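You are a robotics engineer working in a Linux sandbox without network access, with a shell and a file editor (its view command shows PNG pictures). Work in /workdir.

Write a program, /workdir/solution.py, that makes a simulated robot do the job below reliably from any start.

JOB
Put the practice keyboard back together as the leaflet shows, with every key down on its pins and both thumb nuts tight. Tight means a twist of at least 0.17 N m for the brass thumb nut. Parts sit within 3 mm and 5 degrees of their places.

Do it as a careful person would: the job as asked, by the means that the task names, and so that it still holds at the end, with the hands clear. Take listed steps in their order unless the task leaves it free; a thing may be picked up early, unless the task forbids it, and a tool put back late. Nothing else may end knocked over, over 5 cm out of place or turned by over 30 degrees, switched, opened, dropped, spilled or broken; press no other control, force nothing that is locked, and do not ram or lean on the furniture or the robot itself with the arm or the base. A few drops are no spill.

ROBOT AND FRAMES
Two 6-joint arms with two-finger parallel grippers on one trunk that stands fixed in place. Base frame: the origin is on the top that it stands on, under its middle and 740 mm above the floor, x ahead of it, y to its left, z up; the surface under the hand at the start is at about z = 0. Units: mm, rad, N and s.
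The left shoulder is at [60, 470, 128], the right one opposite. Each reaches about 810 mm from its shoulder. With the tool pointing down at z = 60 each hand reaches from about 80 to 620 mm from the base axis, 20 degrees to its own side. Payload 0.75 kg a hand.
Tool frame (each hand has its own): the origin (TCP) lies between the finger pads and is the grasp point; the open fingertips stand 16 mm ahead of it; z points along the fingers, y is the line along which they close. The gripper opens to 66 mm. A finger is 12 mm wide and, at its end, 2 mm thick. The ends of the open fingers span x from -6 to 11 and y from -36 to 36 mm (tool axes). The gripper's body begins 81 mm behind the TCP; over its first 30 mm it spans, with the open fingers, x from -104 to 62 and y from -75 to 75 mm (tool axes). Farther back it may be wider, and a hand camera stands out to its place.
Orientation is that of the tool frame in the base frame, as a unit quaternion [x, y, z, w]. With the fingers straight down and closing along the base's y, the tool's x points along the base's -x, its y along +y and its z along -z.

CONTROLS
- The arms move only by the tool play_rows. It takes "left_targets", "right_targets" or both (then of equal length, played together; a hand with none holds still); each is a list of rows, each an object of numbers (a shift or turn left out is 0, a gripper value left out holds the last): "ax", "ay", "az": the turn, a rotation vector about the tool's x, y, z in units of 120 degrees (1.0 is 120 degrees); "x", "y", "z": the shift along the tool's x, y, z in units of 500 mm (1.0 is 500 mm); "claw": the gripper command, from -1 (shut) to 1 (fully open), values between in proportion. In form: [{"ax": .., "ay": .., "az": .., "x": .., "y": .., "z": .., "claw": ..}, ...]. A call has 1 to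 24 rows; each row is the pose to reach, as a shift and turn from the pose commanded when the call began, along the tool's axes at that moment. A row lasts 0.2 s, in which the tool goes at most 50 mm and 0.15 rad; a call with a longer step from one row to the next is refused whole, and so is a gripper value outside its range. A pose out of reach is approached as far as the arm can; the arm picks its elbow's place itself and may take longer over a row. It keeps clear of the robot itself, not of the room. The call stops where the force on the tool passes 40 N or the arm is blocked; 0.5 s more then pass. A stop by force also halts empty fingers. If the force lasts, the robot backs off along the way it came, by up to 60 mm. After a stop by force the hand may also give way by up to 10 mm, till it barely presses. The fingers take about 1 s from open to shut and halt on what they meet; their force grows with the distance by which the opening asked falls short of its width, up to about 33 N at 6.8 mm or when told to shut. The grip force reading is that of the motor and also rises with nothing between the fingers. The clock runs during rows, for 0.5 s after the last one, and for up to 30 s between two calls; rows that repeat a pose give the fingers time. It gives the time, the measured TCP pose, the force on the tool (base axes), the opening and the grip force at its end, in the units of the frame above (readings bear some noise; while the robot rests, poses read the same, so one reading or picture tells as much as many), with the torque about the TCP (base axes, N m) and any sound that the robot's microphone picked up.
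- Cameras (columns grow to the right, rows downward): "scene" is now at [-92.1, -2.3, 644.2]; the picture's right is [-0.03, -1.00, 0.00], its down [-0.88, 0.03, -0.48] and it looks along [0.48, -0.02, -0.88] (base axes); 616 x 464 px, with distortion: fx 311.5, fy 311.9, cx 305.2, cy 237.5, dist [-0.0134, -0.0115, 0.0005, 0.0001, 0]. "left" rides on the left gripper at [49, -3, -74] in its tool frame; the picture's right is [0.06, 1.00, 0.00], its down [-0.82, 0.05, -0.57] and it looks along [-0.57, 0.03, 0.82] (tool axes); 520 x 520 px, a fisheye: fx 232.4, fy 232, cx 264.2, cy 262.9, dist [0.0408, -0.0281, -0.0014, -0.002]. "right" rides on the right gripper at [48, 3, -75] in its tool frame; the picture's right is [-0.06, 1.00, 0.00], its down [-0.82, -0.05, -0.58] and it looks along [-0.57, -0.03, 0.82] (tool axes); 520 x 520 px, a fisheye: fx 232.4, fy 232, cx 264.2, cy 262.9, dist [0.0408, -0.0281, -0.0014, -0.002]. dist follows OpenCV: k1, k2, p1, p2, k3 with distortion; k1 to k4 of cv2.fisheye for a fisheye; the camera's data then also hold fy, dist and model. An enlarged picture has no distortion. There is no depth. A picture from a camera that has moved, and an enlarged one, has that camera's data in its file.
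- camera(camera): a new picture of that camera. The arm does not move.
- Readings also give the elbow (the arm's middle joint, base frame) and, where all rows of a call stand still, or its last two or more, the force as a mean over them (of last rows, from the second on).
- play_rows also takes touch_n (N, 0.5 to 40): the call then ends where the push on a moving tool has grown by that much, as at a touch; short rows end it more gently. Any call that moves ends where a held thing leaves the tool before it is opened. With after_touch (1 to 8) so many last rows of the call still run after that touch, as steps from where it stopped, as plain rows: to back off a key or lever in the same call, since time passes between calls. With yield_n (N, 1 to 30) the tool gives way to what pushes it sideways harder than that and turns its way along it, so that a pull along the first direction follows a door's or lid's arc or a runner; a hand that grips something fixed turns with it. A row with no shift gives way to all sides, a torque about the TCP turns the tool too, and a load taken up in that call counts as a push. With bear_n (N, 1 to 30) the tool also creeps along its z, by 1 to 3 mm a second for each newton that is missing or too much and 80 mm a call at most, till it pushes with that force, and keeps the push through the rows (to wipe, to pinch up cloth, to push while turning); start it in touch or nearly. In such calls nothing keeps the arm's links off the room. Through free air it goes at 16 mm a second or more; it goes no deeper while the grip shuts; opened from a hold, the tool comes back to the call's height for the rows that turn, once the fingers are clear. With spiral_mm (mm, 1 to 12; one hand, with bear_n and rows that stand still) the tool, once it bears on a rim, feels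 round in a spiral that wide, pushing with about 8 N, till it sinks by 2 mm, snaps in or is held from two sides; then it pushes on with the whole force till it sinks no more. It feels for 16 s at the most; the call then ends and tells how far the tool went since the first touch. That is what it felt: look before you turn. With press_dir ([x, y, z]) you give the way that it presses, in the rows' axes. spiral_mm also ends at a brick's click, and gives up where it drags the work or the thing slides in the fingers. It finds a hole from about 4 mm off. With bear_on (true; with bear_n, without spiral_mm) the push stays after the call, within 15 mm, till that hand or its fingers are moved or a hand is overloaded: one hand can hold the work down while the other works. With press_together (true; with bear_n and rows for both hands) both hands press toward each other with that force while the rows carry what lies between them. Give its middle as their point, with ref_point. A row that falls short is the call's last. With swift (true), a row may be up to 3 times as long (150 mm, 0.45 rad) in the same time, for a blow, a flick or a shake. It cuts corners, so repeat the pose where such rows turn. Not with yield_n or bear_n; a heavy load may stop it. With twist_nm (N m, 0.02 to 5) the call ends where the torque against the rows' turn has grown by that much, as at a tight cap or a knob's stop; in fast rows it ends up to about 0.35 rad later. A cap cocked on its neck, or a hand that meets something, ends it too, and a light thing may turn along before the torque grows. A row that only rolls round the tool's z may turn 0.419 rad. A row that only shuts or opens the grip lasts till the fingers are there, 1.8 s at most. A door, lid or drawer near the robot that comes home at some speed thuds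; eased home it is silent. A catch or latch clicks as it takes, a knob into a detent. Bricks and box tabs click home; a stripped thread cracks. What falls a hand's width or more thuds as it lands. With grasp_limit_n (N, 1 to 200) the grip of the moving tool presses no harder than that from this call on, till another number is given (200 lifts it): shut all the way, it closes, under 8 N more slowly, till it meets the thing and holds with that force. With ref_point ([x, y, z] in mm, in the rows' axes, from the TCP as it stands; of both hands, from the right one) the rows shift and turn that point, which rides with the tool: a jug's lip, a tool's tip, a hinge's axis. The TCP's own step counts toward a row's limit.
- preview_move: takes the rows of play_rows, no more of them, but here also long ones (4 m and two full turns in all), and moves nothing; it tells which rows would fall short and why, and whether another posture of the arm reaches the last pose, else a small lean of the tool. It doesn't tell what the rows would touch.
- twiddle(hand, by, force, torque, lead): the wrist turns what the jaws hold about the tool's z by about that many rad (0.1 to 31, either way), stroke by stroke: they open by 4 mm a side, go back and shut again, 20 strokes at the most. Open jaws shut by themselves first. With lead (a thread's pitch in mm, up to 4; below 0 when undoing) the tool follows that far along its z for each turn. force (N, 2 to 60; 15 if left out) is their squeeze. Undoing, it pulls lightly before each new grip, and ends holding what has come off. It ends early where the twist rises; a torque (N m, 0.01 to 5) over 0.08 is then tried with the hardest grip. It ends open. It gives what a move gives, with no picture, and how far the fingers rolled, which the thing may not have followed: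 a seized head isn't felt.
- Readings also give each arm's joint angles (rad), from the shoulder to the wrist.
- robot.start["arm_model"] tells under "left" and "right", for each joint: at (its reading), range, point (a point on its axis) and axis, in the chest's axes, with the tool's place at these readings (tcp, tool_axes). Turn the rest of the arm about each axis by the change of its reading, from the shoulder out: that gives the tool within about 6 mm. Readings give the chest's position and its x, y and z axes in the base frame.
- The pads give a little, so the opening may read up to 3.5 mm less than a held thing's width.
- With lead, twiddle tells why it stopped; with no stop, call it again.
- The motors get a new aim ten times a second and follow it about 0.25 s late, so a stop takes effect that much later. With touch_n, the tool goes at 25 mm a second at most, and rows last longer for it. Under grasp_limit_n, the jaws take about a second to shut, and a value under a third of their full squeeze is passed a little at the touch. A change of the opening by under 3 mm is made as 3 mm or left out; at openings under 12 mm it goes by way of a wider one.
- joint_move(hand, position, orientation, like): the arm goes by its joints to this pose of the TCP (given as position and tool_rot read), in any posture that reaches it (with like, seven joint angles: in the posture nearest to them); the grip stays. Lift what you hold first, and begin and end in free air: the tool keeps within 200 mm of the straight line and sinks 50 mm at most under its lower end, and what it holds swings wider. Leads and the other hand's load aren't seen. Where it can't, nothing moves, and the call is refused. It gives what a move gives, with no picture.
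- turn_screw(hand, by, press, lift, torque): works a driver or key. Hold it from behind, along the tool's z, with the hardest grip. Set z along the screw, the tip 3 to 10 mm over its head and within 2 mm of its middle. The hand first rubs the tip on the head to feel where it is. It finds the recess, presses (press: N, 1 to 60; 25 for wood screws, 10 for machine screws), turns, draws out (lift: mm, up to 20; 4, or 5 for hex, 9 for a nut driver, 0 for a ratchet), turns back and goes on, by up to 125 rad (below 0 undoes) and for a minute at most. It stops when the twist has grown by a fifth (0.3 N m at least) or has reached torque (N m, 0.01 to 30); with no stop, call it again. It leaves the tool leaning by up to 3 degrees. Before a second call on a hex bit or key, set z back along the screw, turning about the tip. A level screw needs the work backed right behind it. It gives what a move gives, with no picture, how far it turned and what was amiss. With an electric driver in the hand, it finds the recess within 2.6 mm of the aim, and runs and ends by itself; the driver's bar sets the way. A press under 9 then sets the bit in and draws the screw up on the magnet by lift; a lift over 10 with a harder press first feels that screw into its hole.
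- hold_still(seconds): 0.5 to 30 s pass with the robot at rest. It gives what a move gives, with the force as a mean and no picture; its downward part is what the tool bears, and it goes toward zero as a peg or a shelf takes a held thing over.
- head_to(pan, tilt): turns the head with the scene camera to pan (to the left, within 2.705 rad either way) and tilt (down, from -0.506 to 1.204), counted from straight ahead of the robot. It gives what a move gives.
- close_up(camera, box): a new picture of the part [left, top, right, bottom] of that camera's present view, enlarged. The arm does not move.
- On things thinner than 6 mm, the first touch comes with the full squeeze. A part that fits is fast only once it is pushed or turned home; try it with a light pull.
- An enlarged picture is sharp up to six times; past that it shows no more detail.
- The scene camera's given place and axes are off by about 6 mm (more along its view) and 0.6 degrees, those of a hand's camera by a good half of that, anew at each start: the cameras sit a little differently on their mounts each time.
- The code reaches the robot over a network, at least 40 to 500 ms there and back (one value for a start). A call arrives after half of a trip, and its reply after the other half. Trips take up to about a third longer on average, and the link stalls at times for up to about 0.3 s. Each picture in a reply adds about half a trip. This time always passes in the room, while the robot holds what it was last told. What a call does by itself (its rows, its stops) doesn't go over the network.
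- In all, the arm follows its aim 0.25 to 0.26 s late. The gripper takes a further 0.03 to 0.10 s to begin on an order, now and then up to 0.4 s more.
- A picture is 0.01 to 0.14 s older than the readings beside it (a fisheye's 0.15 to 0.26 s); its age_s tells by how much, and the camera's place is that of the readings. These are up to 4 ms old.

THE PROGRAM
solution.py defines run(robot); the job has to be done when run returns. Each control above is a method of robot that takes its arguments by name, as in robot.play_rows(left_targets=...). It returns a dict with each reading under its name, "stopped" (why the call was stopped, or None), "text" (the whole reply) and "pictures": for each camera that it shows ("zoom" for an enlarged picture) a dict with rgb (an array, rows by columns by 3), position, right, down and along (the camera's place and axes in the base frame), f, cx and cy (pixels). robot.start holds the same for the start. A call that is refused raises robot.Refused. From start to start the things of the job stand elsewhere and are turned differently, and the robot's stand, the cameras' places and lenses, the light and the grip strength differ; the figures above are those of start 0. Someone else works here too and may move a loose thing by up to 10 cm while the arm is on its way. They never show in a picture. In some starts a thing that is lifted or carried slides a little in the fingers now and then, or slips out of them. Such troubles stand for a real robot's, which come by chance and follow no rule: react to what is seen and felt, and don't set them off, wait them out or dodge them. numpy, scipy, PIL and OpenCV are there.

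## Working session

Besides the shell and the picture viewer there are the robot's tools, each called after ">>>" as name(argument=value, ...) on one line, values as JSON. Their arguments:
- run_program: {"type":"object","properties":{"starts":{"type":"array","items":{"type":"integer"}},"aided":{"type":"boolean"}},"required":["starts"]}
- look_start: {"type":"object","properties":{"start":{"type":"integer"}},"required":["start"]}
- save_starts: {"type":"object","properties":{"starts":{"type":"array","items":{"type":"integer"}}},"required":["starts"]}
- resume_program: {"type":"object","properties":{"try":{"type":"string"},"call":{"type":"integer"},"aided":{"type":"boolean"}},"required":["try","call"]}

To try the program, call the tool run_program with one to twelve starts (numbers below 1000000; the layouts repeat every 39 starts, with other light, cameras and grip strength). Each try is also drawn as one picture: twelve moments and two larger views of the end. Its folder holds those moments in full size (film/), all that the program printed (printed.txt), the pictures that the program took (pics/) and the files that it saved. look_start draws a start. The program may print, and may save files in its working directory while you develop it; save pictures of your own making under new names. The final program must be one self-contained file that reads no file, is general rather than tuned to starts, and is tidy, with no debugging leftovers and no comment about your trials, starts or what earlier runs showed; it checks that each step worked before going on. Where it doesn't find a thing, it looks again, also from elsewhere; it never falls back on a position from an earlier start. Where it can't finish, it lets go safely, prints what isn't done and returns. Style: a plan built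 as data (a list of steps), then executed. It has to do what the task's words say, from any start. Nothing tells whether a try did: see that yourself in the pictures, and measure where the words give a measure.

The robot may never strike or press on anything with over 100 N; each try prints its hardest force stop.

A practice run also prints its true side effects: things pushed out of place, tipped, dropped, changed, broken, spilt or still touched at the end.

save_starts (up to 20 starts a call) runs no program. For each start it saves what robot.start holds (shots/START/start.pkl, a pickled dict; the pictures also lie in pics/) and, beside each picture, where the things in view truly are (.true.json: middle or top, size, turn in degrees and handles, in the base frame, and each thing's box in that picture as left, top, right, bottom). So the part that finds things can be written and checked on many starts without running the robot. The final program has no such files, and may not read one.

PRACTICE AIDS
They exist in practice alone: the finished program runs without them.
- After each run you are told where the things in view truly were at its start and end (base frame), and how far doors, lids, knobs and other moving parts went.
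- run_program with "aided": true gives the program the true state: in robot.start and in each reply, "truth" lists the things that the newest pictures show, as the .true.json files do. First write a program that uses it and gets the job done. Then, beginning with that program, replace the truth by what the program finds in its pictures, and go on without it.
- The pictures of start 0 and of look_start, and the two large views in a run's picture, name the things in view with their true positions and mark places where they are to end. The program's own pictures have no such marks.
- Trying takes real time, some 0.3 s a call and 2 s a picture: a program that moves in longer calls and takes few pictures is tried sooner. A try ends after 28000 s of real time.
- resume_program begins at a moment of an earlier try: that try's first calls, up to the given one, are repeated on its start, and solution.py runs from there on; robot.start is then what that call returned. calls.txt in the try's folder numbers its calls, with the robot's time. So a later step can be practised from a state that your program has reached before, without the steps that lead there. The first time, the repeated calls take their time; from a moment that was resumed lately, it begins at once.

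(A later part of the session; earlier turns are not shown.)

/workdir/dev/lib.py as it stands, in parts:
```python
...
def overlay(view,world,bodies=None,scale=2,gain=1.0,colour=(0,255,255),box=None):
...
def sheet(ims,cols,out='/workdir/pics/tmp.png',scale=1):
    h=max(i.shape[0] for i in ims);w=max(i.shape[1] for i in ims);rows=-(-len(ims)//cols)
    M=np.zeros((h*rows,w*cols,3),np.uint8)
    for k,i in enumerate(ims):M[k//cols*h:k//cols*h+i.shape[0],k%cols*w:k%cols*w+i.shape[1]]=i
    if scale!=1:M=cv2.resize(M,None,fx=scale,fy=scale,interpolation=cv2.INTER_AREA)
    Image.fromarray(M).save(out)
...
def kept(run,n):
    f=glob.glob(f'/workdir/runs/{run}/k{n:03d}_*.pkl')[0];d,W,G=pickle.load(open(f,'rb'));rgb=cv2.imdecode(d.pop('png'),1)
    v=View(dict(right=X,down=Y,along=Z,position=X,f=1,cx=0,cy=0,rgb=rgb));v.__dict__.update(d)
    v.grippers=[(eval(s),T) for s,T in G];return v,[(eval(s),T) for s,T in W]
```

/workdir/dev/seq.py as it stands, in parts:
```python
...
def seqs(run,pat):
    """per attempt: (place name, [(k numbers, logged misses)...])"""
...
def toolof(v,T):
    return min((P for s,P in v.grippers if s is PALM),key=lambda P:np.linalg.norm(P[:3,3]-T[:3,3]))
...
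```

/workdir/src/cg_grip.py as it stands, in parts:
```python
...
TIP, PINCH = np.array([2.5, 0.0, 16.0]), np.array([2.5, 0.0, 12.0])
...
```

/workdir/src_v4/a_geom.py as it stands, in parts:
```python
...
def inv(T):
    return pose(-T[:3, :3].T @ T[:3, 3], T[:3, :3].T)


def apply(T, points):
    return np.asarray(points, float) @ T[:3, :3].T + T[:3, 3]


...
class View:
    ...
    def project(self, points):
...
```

```bash
cd /workdir; cat show.py | head -20; cat dev/crop2.py; ./tr 033_start186 1869 1965 "XXX" | cut -c1-170 | head -70
```

```text
exec(open('/workdir/dev/lib.py').read())
# show.py run cols scale n1 n2 ... [box=l,t,r,b] [raw]
args=[a for a in sys.argv[4:] if a.isdigit()];box=next((eval(a[4:]) for a in sys.argv if a.startswith('box=')),None);ims=[]
for n in map(int,args):
    v,W=kept(sys.argv[1],n);W=W+[g for g in v.grippers if g[0].owner is not None];v.grippers=[g for g in v.grippers if g[0].owner is None]
    ims.append(overlay(v,W,[] if 'raw' in sys.argv else None,float(sys.argv[3]),1.2,box=box))
sheet(ims,int(sys.argv[2]))
exec(open('/workdir/dev/lib.py').read())
# crop2.py cols run:n ... : the neighbourhood of the first body of a kept sight, outlined
ims=[]
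for a in sys.argv[2:]:
    run,n,*sc=a.split(':');v,W=kept(run,int(n));i=0
    px=v.project(apply(W[i][1],W[i][0].corners));m=25 if v.model else 50;lo=np.maximum(px.min(0)-m,0);hi=np.minimum(px.max(0)+m,v.size)
    s=float(sc[0]) if sc else min(3,560/(hi-lo).max())
    ims.append(overlay(v,W,[i],s,1.3,(255,0,255),box=np.r_[lo,hi]))
sheet(ims,int(sys.argv[1]))

1869 frame 0.51 0.42 551 [-0.07 -1.21 1.18 0.13 0.22 0.04]
1869 sight front slat 0.75 282 [ 0.48 0.35 -0.66 -0.18 0.01 -0.25] [k185] [k186]
1869 seen [ 0.94 0.8 40.48 1.19 0.79 38.93]
1871 glide left None [ 1.01 1.45 -2.8 0.58 0.31 0.15] [-3. 7. -3. 1. 7. -1.] F [-3.3, 5.5, -1.1]
1871 at 34.5 [ 1.33 2.06 30.66 0.82 2.04 32.74]
1872 glide left None [ 1.26 -0.79 1.1 -0.03 -0.08 0.04] [-1. 3. -9. -1. 5. -0.] F [4.6, -7.6, 0.6]
1872 at 28.5 [ 1.62 -0.61 29.64 1.49 -0.61 29.54]
1874 glide left None [ 0.23 -1.33 0.75 0.08 0.07 -0.02] [ 1. 5. -12. 0. 8. -0.] F [0.9, -1.9, 1.4]
1874 at 23.2 [ 0.34 -1.1 23.81 0.43 -1.1 24.11]
1875 frame 0.75 0.68 138 [-0.08 0.32 -0.17 -0.08 -0.12 0.02]
1877 frame 0.55 0.53 411 [ 0.06 -1.77 1.4 0.02 0.35 -0.07]
1877 sight front slat 0.72 350 [-1.49 0.21 -1.12 0.2 6.51 0.16] [k187] [k188]
1877 seen [-2.42 -1.12 22.63 -2.57 -1.13 24.06]
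1879 glide left None [-2.3 -1.41 -0.71 0.05 0.32 -0.26] [ 3. 4. -4. 5. 3. -3.] F [4.0, -7.3, 0.0]
1879 at 20.2 [-2.77 -1.26 19.44 -1.85 -1.26 19.59]
1880 glide left 0 [ 0.41 -0.25 0.22 -0.2 0.2 0.4 ] [-2. 0. -2. 5. -0. 3.] F [3.9, -6.8, -1.1]
1880 at 18.2 [ 1.16 -0.26 18.75 -0.26 -0.27 18.06]
1882 glide left None [ 0.69 -0.76 0.18 0.17 -0.22 -0.04] [ 1. 4. -7. -5. 4. 1.] F [0.8, -0.7, -3.3]
1882 at 27.2 [ 1.05 -0.5 27.09 1.2 -0.5 27.69]
1883 glide left None [ 0.61 1. -0.95 0.15 -0.09 0.01] [-1. -0. 4. -3. -2. 0.] F [1.7, -5.5, 0.4]
1883 at 23.2 [ 0.92 1.22 21.98 0.89 1.22 22.52]
1884 glide left None [ 0.78 -0.96 0.77 -0.47 -0.21 -0.11] [-1. -3. 2. -0. -9. -1.] F [1.6, -1.6, 1.6]
1884 at 20.2 [ 0.96 -1.16 21.8 1.32 -1.17 20.11]
1885 glide left 0 [ 0.16 -1.06 1.51 -0.46 -0.09 0.07] [-0. -3. 0. 2. -5. 1.] F [-1.0, 0.2, 1.6]
1885 at 18.2 [ 0.55 -1.25 20.51 0.28 -1.25 18.89]
1887 glide left None [ 0.19 0.35 1.68 -0.06 -0.08 0.09] [-0. -3. -0. -1. 2. 1.] F [-0.9, 0.1, -3.8]
1887 at 27.2 [ 0.72 0.47 28.97 0.38 0.47 28.78]
1888 glide left None [-0.37 0.57 1.36 0.01 0.06 0.05] [-0. -3. 1. 1. 3. 0.] F [0.2, -1.4, 2.0]
1888 at 23.2 [-0.05 0.72 24.55 -0.25 0.72 24.58]
1889 glide left None [-0.15 0.1 -0.18 0. 0.08 -0.01] [-0. -0. 1. 1. -0. -1.] F [0.9, -1.9, 1.2]
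1889 at 20.2 [-0.01 0.21 20.02 0.04 0.21 20.02]
1890 glide left 0 [ 0.26 0.39 -0.69 0.11 0.06 0.42] [-1. 2. -1. 0. 2. 6.] F [0.2, -0.7, 2.5]
1890 at 18.2 [ 1.13 0.57 17.31 -0.35 0.57 17.71]
1891 glide left None [ 0.13 -0.95 -0.89 -0.06 -0.08 0.06] [ 1. 3. -2. -1. -2. 3.] F [-0.1, -0.2, -3.7]
1891 at 27.2 [ 0.56 -0.85 26.42 0.34 -0.85 26.2 ]
1892 glide left None [ 0.54 -0.73 1.94 -0.22 -0.06 0.12] [-1. -1. -5. 0. 2. 1.] F [1.3, -4.5, 1.6]
1892 at 23.2 [ 1.06 -0.73 25.52 0.62 -0.74 24.75]
1893 glide left None [-0.07 0.08 -0.53 -0.11 0.02 0.03] [-0. -1. 3. 1. -4. 0.] F [0.7, -1.0, 1.7]
1893 at 20.2 [ 0.17 0.11 19.86 0.07 0.11 19.46]
1894 glide left 0 [ 0.3 0.02 -0.37 0. 0.03 0.03] [-1. 1. -0. 0. -0. -0.] F [-0.4, 2.6, 0.6]
1894 at 18.2 [ 0.52 0.12 17.82 0.42 0.12 17.83]
1897 glide left 0 [ 0.25 0.4 3.66 -0.12 -0.27 -0.01] [ 1. -7. -0. -4. 4. 1.] F [0.8, -1.1, 11.4]
1897 at 11.7 [ 0.57 0.4 15.56 0.61 0.4 15.14]
1901 glide left 3 [0.39 0.2 1.22 0.27 0.02 0.15] [-0. 2. -7. -1. 10. 2.] F [-2.6, 7.8, 6.9]
1901 at 14.1 [ 0.79 0.47 14.8 0.27 0.47 15.77]
1902 frame 0.71 0.63 154 [0.78 0.02 0.17 0.02 0.02 0.05]
1906 frame 0.48 0.51 388 [-0.47 -1.82 0.95 -0.05 0.29 -0.14]
1906 sight front slat 0.74 327 [-0.53 -0.33 1.2 -1.06 1.5 -0.09] [k189] [k190]
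1906 seen [-1.1 0.01 17.72 -1.13 -0.01 14.9 ]
1912 glide left 3 [-0.94 0.23 1.46 -0.01 0.13 0.11] [ 1. -3. -0. 2. 4. 1.] F [-3.6, 7.7, 7.6]
1912 at 14.7 [-1. 0.03 16.19 -1.4 0.03 16.15]
1916 glide left 0 [ 0.57 0.5 0.23 -0.21 0.02 0.08] [-2. -3. 4. 2. -5. -0.] F [0.9, -2.9, -2.7]
1916 at 28.2 [ 1. 0.53 28.78 0.69 0.53 28.04]
1916 PECK 1
1920 glide left None [ 0.51 0.71 0.44 -0.2 -0.04 0.05] [-2. -4. 6. 1. -5. -0.] F [1.6, -0.7, 1.3]
1920 at 23.2 [ 0.86 0.72 23.99 0.69 0.72 23.26]
1921 frame 0.75 0.66 161 [-0.26 -0.41 -0.07 -0.04 0.03 -0.15]
1925 frame 0.51 0.50 395 [-0.29 -1.46 1.1 0.08 0.21 0.03]
1925 sight front slat 0.68 349 [-1.34 -0.49 0.48 -0.87 3.88 -0.2 ] [k191] [k192]
1925 seen [-1.14 0.18 25.99 -1.22 0.15 22.36]
1928 glide left None [-1.12 0.12 -0.21 -0.04 0. 0.11] [ 2. -2. 3. 0. -2. 4.] F [0.7, -1.7, 1.6]
1928 at 20.2 [-0.74 0.21 20.06 -1.12 0.21 19.93]
1931 glide left 0 [-1.14 0.79 -0.34 0.36 0.05 0.11] [ 2. 1. -0. -1. 6. 3.] F [-1.7, 5.0, 1.2]
1931 at 18.2 [-0.81 1.12 17.24 -1.18 1.12 18.51]
1935 glide left None [-1.05 -0.55 -0.41 0.3 0.21 -0.25] [ 2. 4. -6. 2. 7. -5.] F [-1.1, -0.1, -3.8]
1935 at 27.2 [-1.36 -0.22 26.27 -0.46 -0.23 27.34]
1940 glide left None [-0.59 0.3 -0.27 0.02 0.01 0.16] [ 1. -1. 2. -0. -0. 4.] F [2.1, -5.6, 1.2]
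1940 at 23.2 [-0.09 0.44 22.9 -0.66 0.44 22.96]
1944 glide left None [-0.33 0.05 -1.22 0.16 -0.01 0.07] [ 1. 3. 0. -1. 0. 3.] F [-1.0, 0.0, 1.7]
```

```bash
cd /workdir; python show.py 033_start186 2 1.3 187 188 189 190
```

```text
(no output)
```

View /workdir/pics/tmp.png

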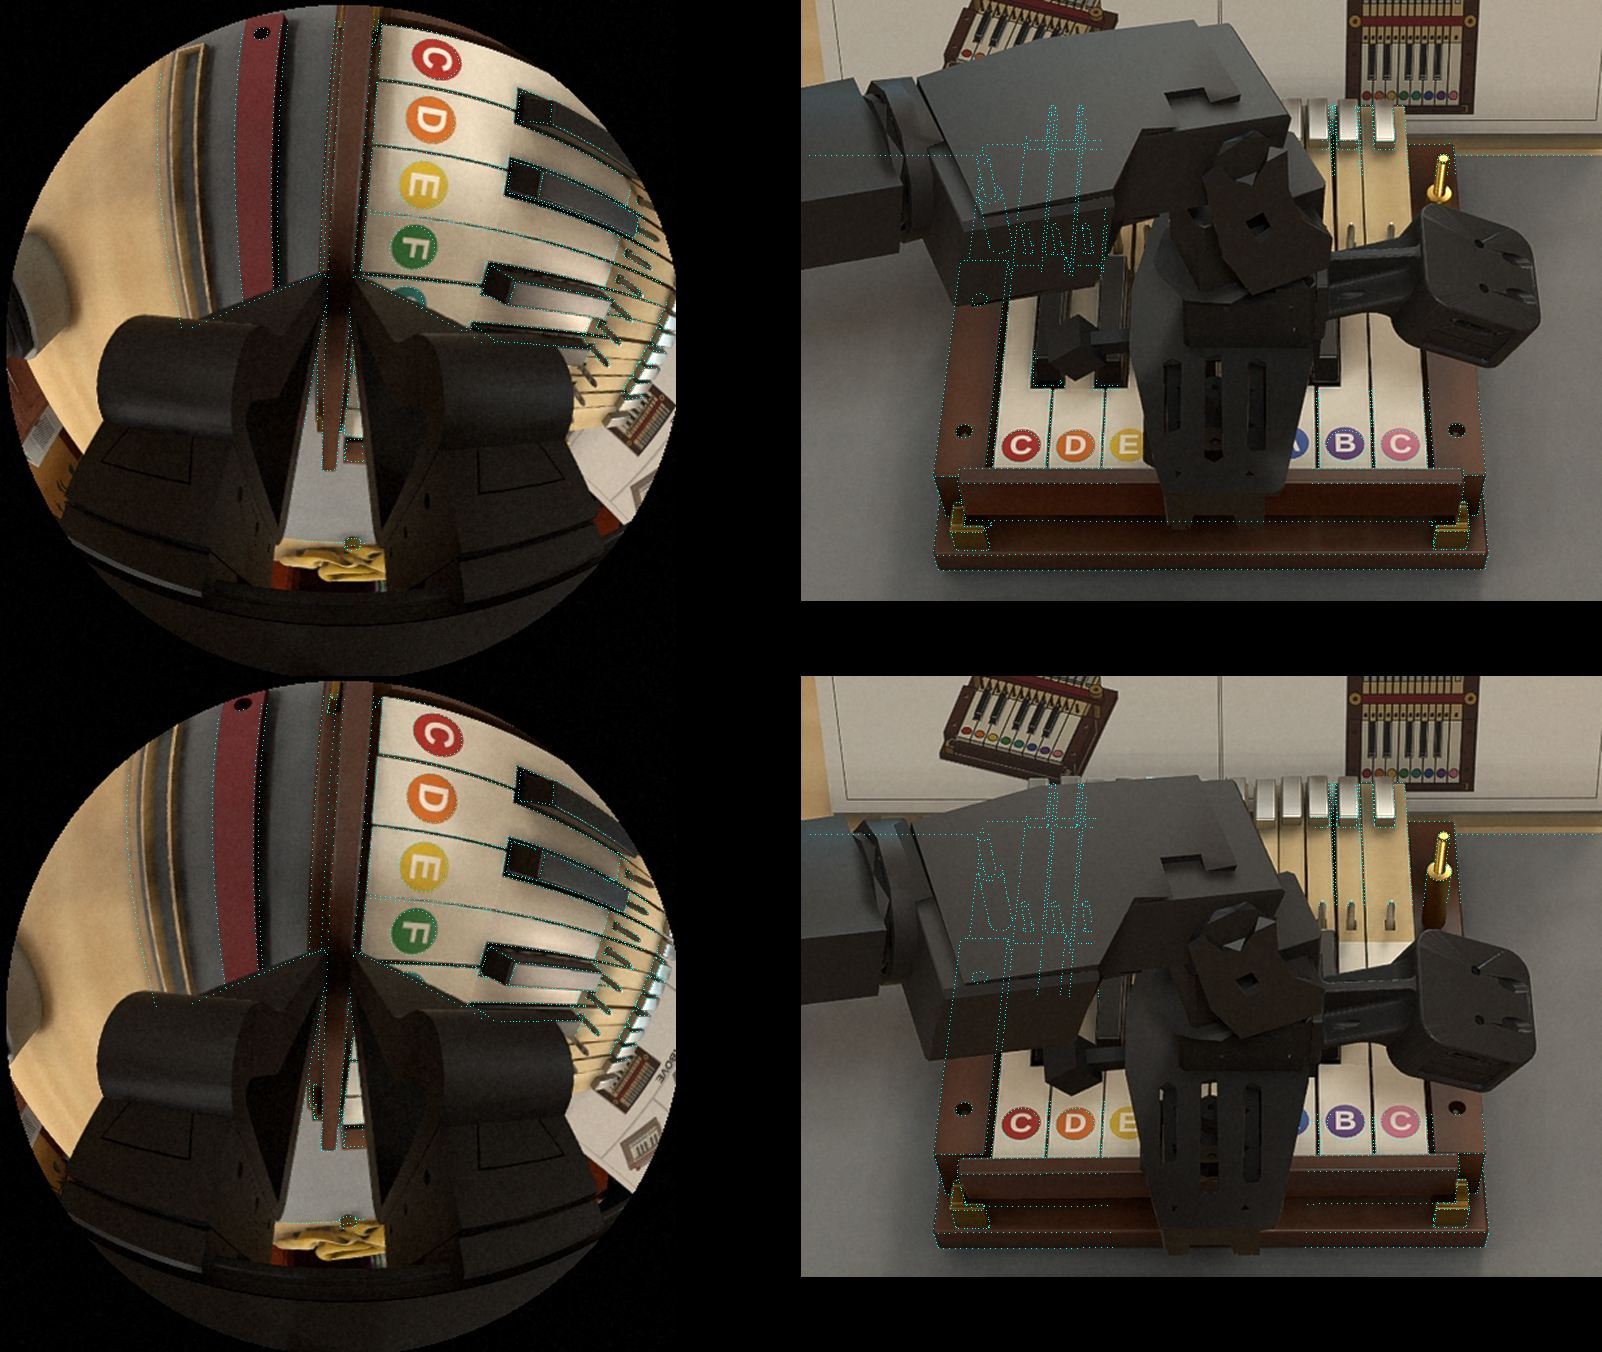

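```bash
cd /workdir; cat > /tmp/z.py <<'P'
exec(open('/workdir/dev/lib.py').read())
ims=[]
for a in sys.argv[1:]:
    run,n=a.split(':');v,W=kept(run,int(n));sh,T=W[0]
    px=v.project(apply(T,sh.corners));lo=px.min(0);hi=px.max(0)
    for box in ([lo[0]-25,lo[1]-15,lo[0]+75,hi[1]+45],[hi[0]-75,lo[1]-15,hi[0]+25,hi[1]+45]):
        ims.append(overlay(v,W,[],3.5,1.9,box=box));ims.append(overlay(v,W,[0],3.5,1.9,(255,0,255),box=box))
sheet(ims,4)
P
python /tmp/z.py 033_start186:186 033_start186:188 033_start186:190 033_start186:196
```

```text
(no output)
```

View /workdir/pics/tmp.png

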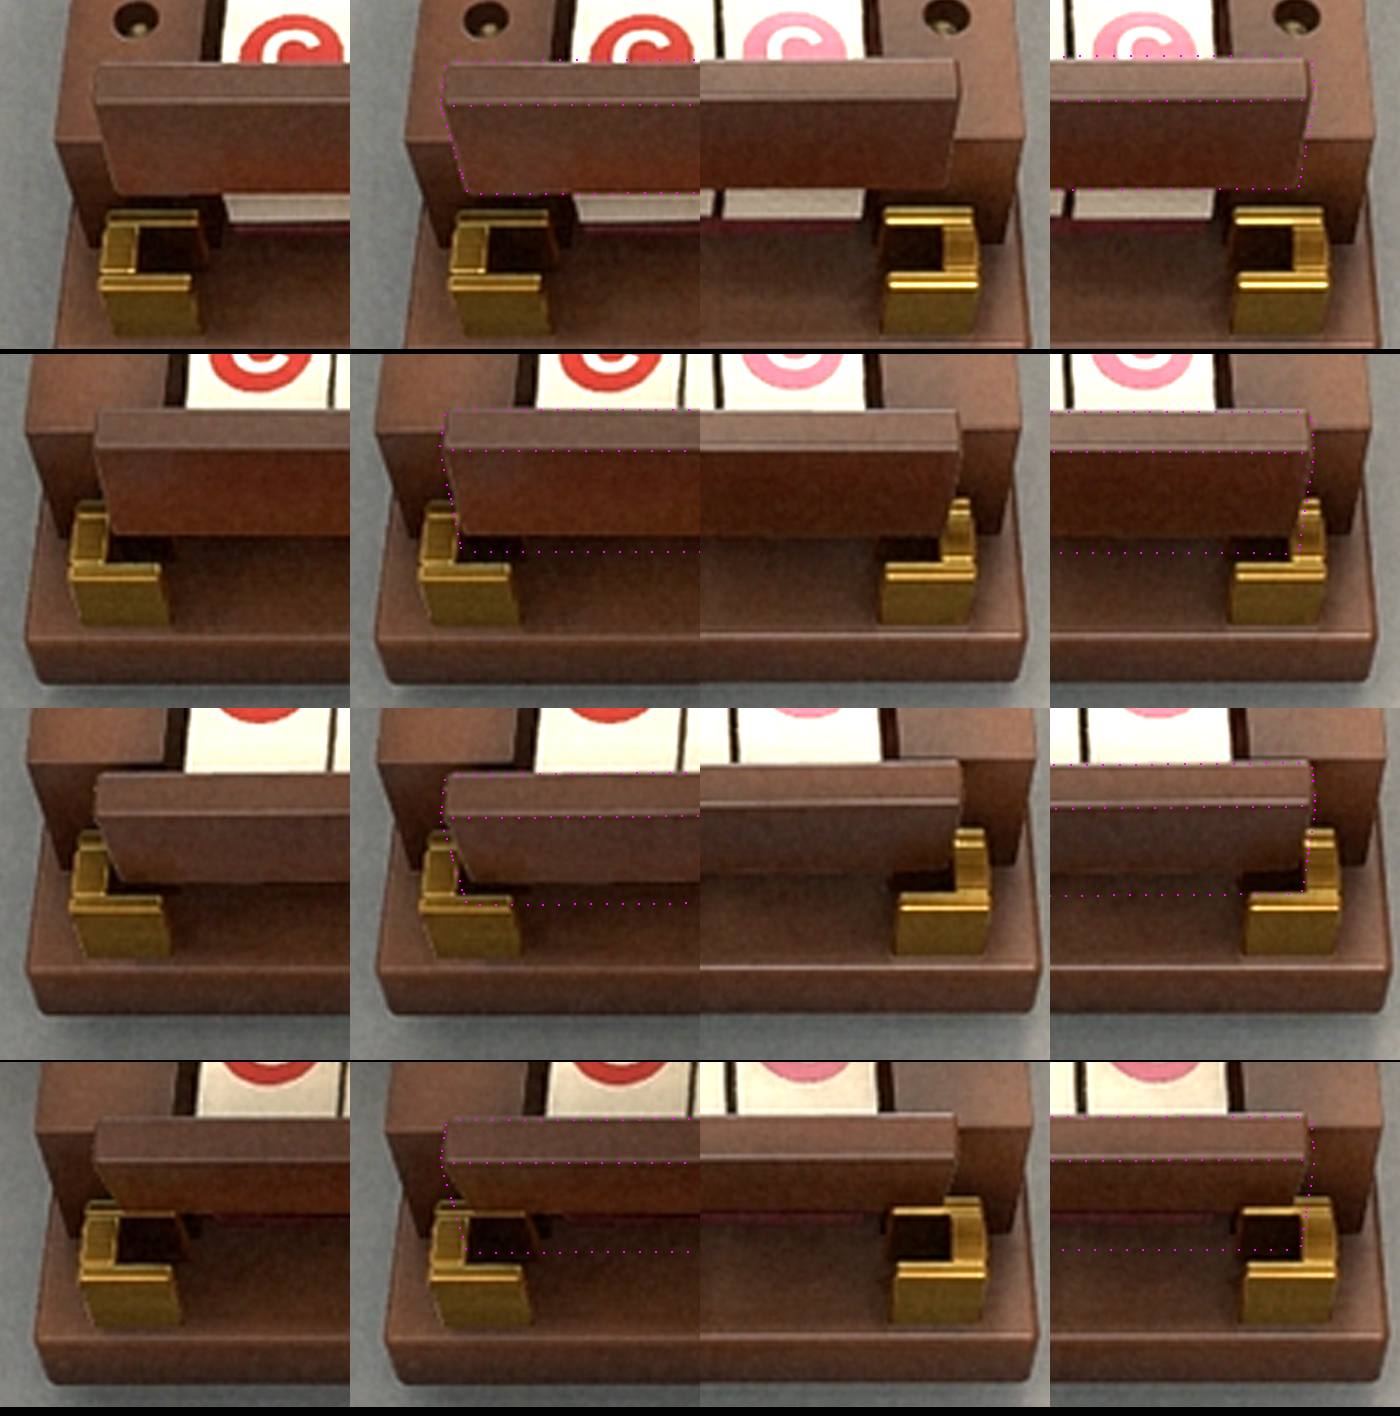

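```bash
cd /workdir; cat > /tmp/t6.py <<'P'
exec(open('/workdir/dev/seq.py').read())
import os
def level(at,shape):
    """roll/yaw/offset of a bar in the tool frame"""
    R=at[:3,:3];n=R[:,np.abs(R[1]).argmax()];n=n*np.sign(n[1]);mid=apply(at,shape.middle)
    return np.degrees(n[2]),np.degrees(n[0]),(mid-PINCH)@n
for run in sorted(os.path.basename(p) for p in glob.glob('runs/03[23]_*')):
    for name,looks in seqs(run,sys.argv[1]):
        out=[]
        for ks,old in looks[1:7]:
            if len(ks)<2: continue
            v,W=kept(run,ks[-2]);T=W[0][1];tool=toolof(v,T)
            out.append('h%2.0f %5.1f %4.1f %4.1f'%(old[2],*level(inv(tool)@T,W[0][0])))
        print(run[4:],name[:5],' | '.join(out))
P
python /tmp/t6.py slat | grep -v "^start12[468]\|^start1[34]\|^start153"; python /tmp/t6.py "cheek|rail" | grep -v "^start12[468]\|^start1[34]\|^start153"
```

```text
start159 front h75  -2.0  0.3  0.8 | h40  -2.1  0.5  0.5 | h24  -1.9  0.5  0.5 | h 9  -1.1  0.3  0.6 | h 9  -1.5  0.5  0.7
start175 front h60   2.0 -0.5  0.1 | h39   2.0 -0.6  0.0 | h19  -4.8 -0.4  0.3 | h11  -9.5 -0.5 -0.1 | h11  -9.3 -0.4 -0.1
start176 front h66   1.8 -0.0  0.4 | h43   1.6 -0.0  0.3 | h25   1.2 -0.1  0.0 | h11   0.9 -0.1 -0.2 | h11   0.8 -0.1 -0.2
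start178 front h66   1.9  0.3  0.1 | h43   1.7  0.0  0.2 | h24   1.5  0.1  0.1 | h13   1.3  0.1 -0.1 | h12   1.0  0.2 -0.1
start181 front h67   2.7 -0.2 -0.3 | h40   2.6 -0.2 -0.3 | h22   2.3 -0.1 -0.2 | h14   1.8 -0.1 -0.3 | h13   2.1 -0.1 -0.3
start186 front h67  -0.7 -0.1  0.1 | h40  -0.7 -0.4  0.5 | h23   5.8 -0.4  0.6 | h18   7.3 -0.5  0.4 | h26  11.1 -0.8 -0.2 | h19  12.7 -1.0 -0.2
start186 front h68   1.4 -0.1 -0.0 | h40   1.6 -0.1  0.2 | h27   1.8 -0.5  0.4 | h25   0.8 -0.7  0.3 | h24   2.0 -1.0 -0.1 | h25   2.6 -0.8 -0.1
start186 front h71   1.9 -0.2  0.0 | h41   1.9 -0.2 -0.0 | h22  -5.4  0.0  0.2 | h19 -10.4 -0.3  0.3 | h24 -10.6 -0.5  0.4 | h18 -12.6 -0.7  0.7
start186 front h64   2.0 -0.2  0.2 | h42   2.0 -0.3 -0.0 | h20  -4.5  0.1  0.1 | h19  -8.3  0.3  0.2 | h26 -13.7 -0.2  0.8 | h16 -12.6 -0.5  0.2
start186 front h69   1.8 -0.2  0.1 | h43   1.8 -0.1  0.1 | h39   2.2  0.7  0.1 | h11   1.1 -0.1 -0.0 | h11   1.1 -0.1 -0.0
start194 front h71   1.6  0.2 -0.5 | h42   1.3  0.1 -0.6 | h22   0.8  0.2 -0.4 | h15   0.4  0.3 -0.5 | h 7   0.5  0.3 -0.5 | h 8   0.5  0.3 -0.5
start159 left  h61  -0.4 -0.1  0.1 | h40  -0.7 -0.1  0.0 | h33   0.6 -0.2  0.0 | h24  -1.1 -0.1  0.1 | h 5  -0.6 -0.1  0.1
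start159 right h58  -0.6  0.0  0.2 | h37  -0.4 -0.1  0.1 | h36  -0.2 -0.2 -0.0 | h25  -1.0 -0.1  0.1 | h 5  -1.2 -0.3 -0.0
start159 red r h51   0.8 -0.1 -0.3 | h30  -2.8 -0.8 -0.0 | h22  -2.9 -0.9 -0.1 | h18  -0.9 -0.5 -0.2 | h 1  -0.3 -0.4 -0.0
start175 left  h61   1.1 -0.3  0.1 | h42   0.4 -0.1  0.1 | h36   0.2 -0.2  0.1 | h24   0.8 -0.3  0.0 | h 9  -0.7 -0.4  0.6
start175 right h62  -1.2 -0.3  0.0 | h41  -0.7 -0.3 -0.0 | h37  -0.8 -0.4 -0.0 | h24   0.7 -0.2 -0.1 | h 9   1.2 -0.2 -0.1
start175 red r h50   0.4 -0.1 -0.4 | h30  -0.6 -0.3 -0.3 | h17   0.2 -0.2 -0.4 | h 0  -1.7 -0.7 -0.1
start176 left  h65   4.6  2.5  0.0
start176 left  h62   0.9  0.1 -0.1 | h39   0.6  0.2 -0.0 | h33   0.8  0.1  0.0 | h23   0.5  0.1  0.4 | h10  -0.1  0.1  0.8
start176 right h60   0.3 -0.3 -0.2 | h39   0.2 -0.2 -0.1 | h37   0.6 -0.1 -0.1 | h25  -0.5 -0.3 -0.0 | h 8  -0.7 -0.4 -0.1
start176 red r h46   0.4  0.2 -0.3 | h30  -3.1 -0.6 -0.5 | h20  -3.4 -0.8 -0.5 | h 1  -2.4 -0.7 -0.3
start178 left  h63   1.8  0.3  0.3 | h41   1.6  0.3  0.2 | h32   2.7  0.2  0.2 | h25   0.3  0.3  0.3 | h 8   0.2  0.3  0.6
start178 right h61  -0.1  0.3 -0.1 | h44  -0.2  0.3 -0.1 | h36  -0.2  0.3 -0.1 | h25  -0.8  0.3 -0.1 | h 9  -0.8  0.3 -0.1
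start178 red r h34   1.1 -0.1  0.4 | h31  -0.0  0.2  0.2 | h22   2.0 -0.4  0.4 | h16   2.3 -0.6  0.5 | h 1   1.5 -0.3  0.4
start181 left  h60  -0.2  0.8 -0.0 | h40  -0.4  0.9  0.0 | h36  -0.2  0.8  0.0 | h24   0.2  0.6 -0.0 | h 8   0.7  0.3 -0.0
start181 right h52   0.3 -0.2  0.0 | h41   0.5 -0.3  0.0 | h35   0.8 -0.3  0.0 | h24   1.0 -0.2 -0.4 | h 4   0.8 -0.3 -0.2
start181 red r h43  -1.2  0.0 -0.3 | h34  -0.9  0.0 -0.3 | h19   3.1 -0.1 -0.2 | h 0  -0.6 -0.1 -0.2
start186 left  h64   0.8  0.0  0.3 | h39   0.7 -0.1  0.2 | h38   0.9 -0.1  0.1 | h24   1.2 -0.1  0.0 | h10   1.7 -0.2 -0.0
start186 right h60   0.6  0.1  0.2 | h40  -0.6 -0.2  0.2 | h35  -0.4 -0.4  0.4 | h23  -1.0 -0.2  0.4 | h10   0.2 -0.3  0.3
start186 red r h59   4.0 -1.2 -0.0 | h31   2.0 -0.6 -0.0 | h20   0.2 -0.1  0.1 | h 2   2.1 -0.6  0.1
start194 left  h64  -0.1  0.2  0.3 | h42  -0.8  0.3  0.2 | h37  -1.1  0.3  0.2 | h25  -1.7  0.2  0.3 | h10  -2.2 -0.1  0.5
start194 right h62  -1.5  0.1  0.1 | h41  -1.5  0.2  0.1 | h36  -1.5  0.1  0.1 | h25  -2.0  0.2  0.1 | h 7  -0.1  0.0  0.0
start194 red r h57  -1.0 -0.1  0.6 | h28  -1.2 -0.2  0.4 | h22   2.0  0.5  0.1 | h14  -1.5 -0.3  0.6 | h 1   1.0  0.5  0.1
```

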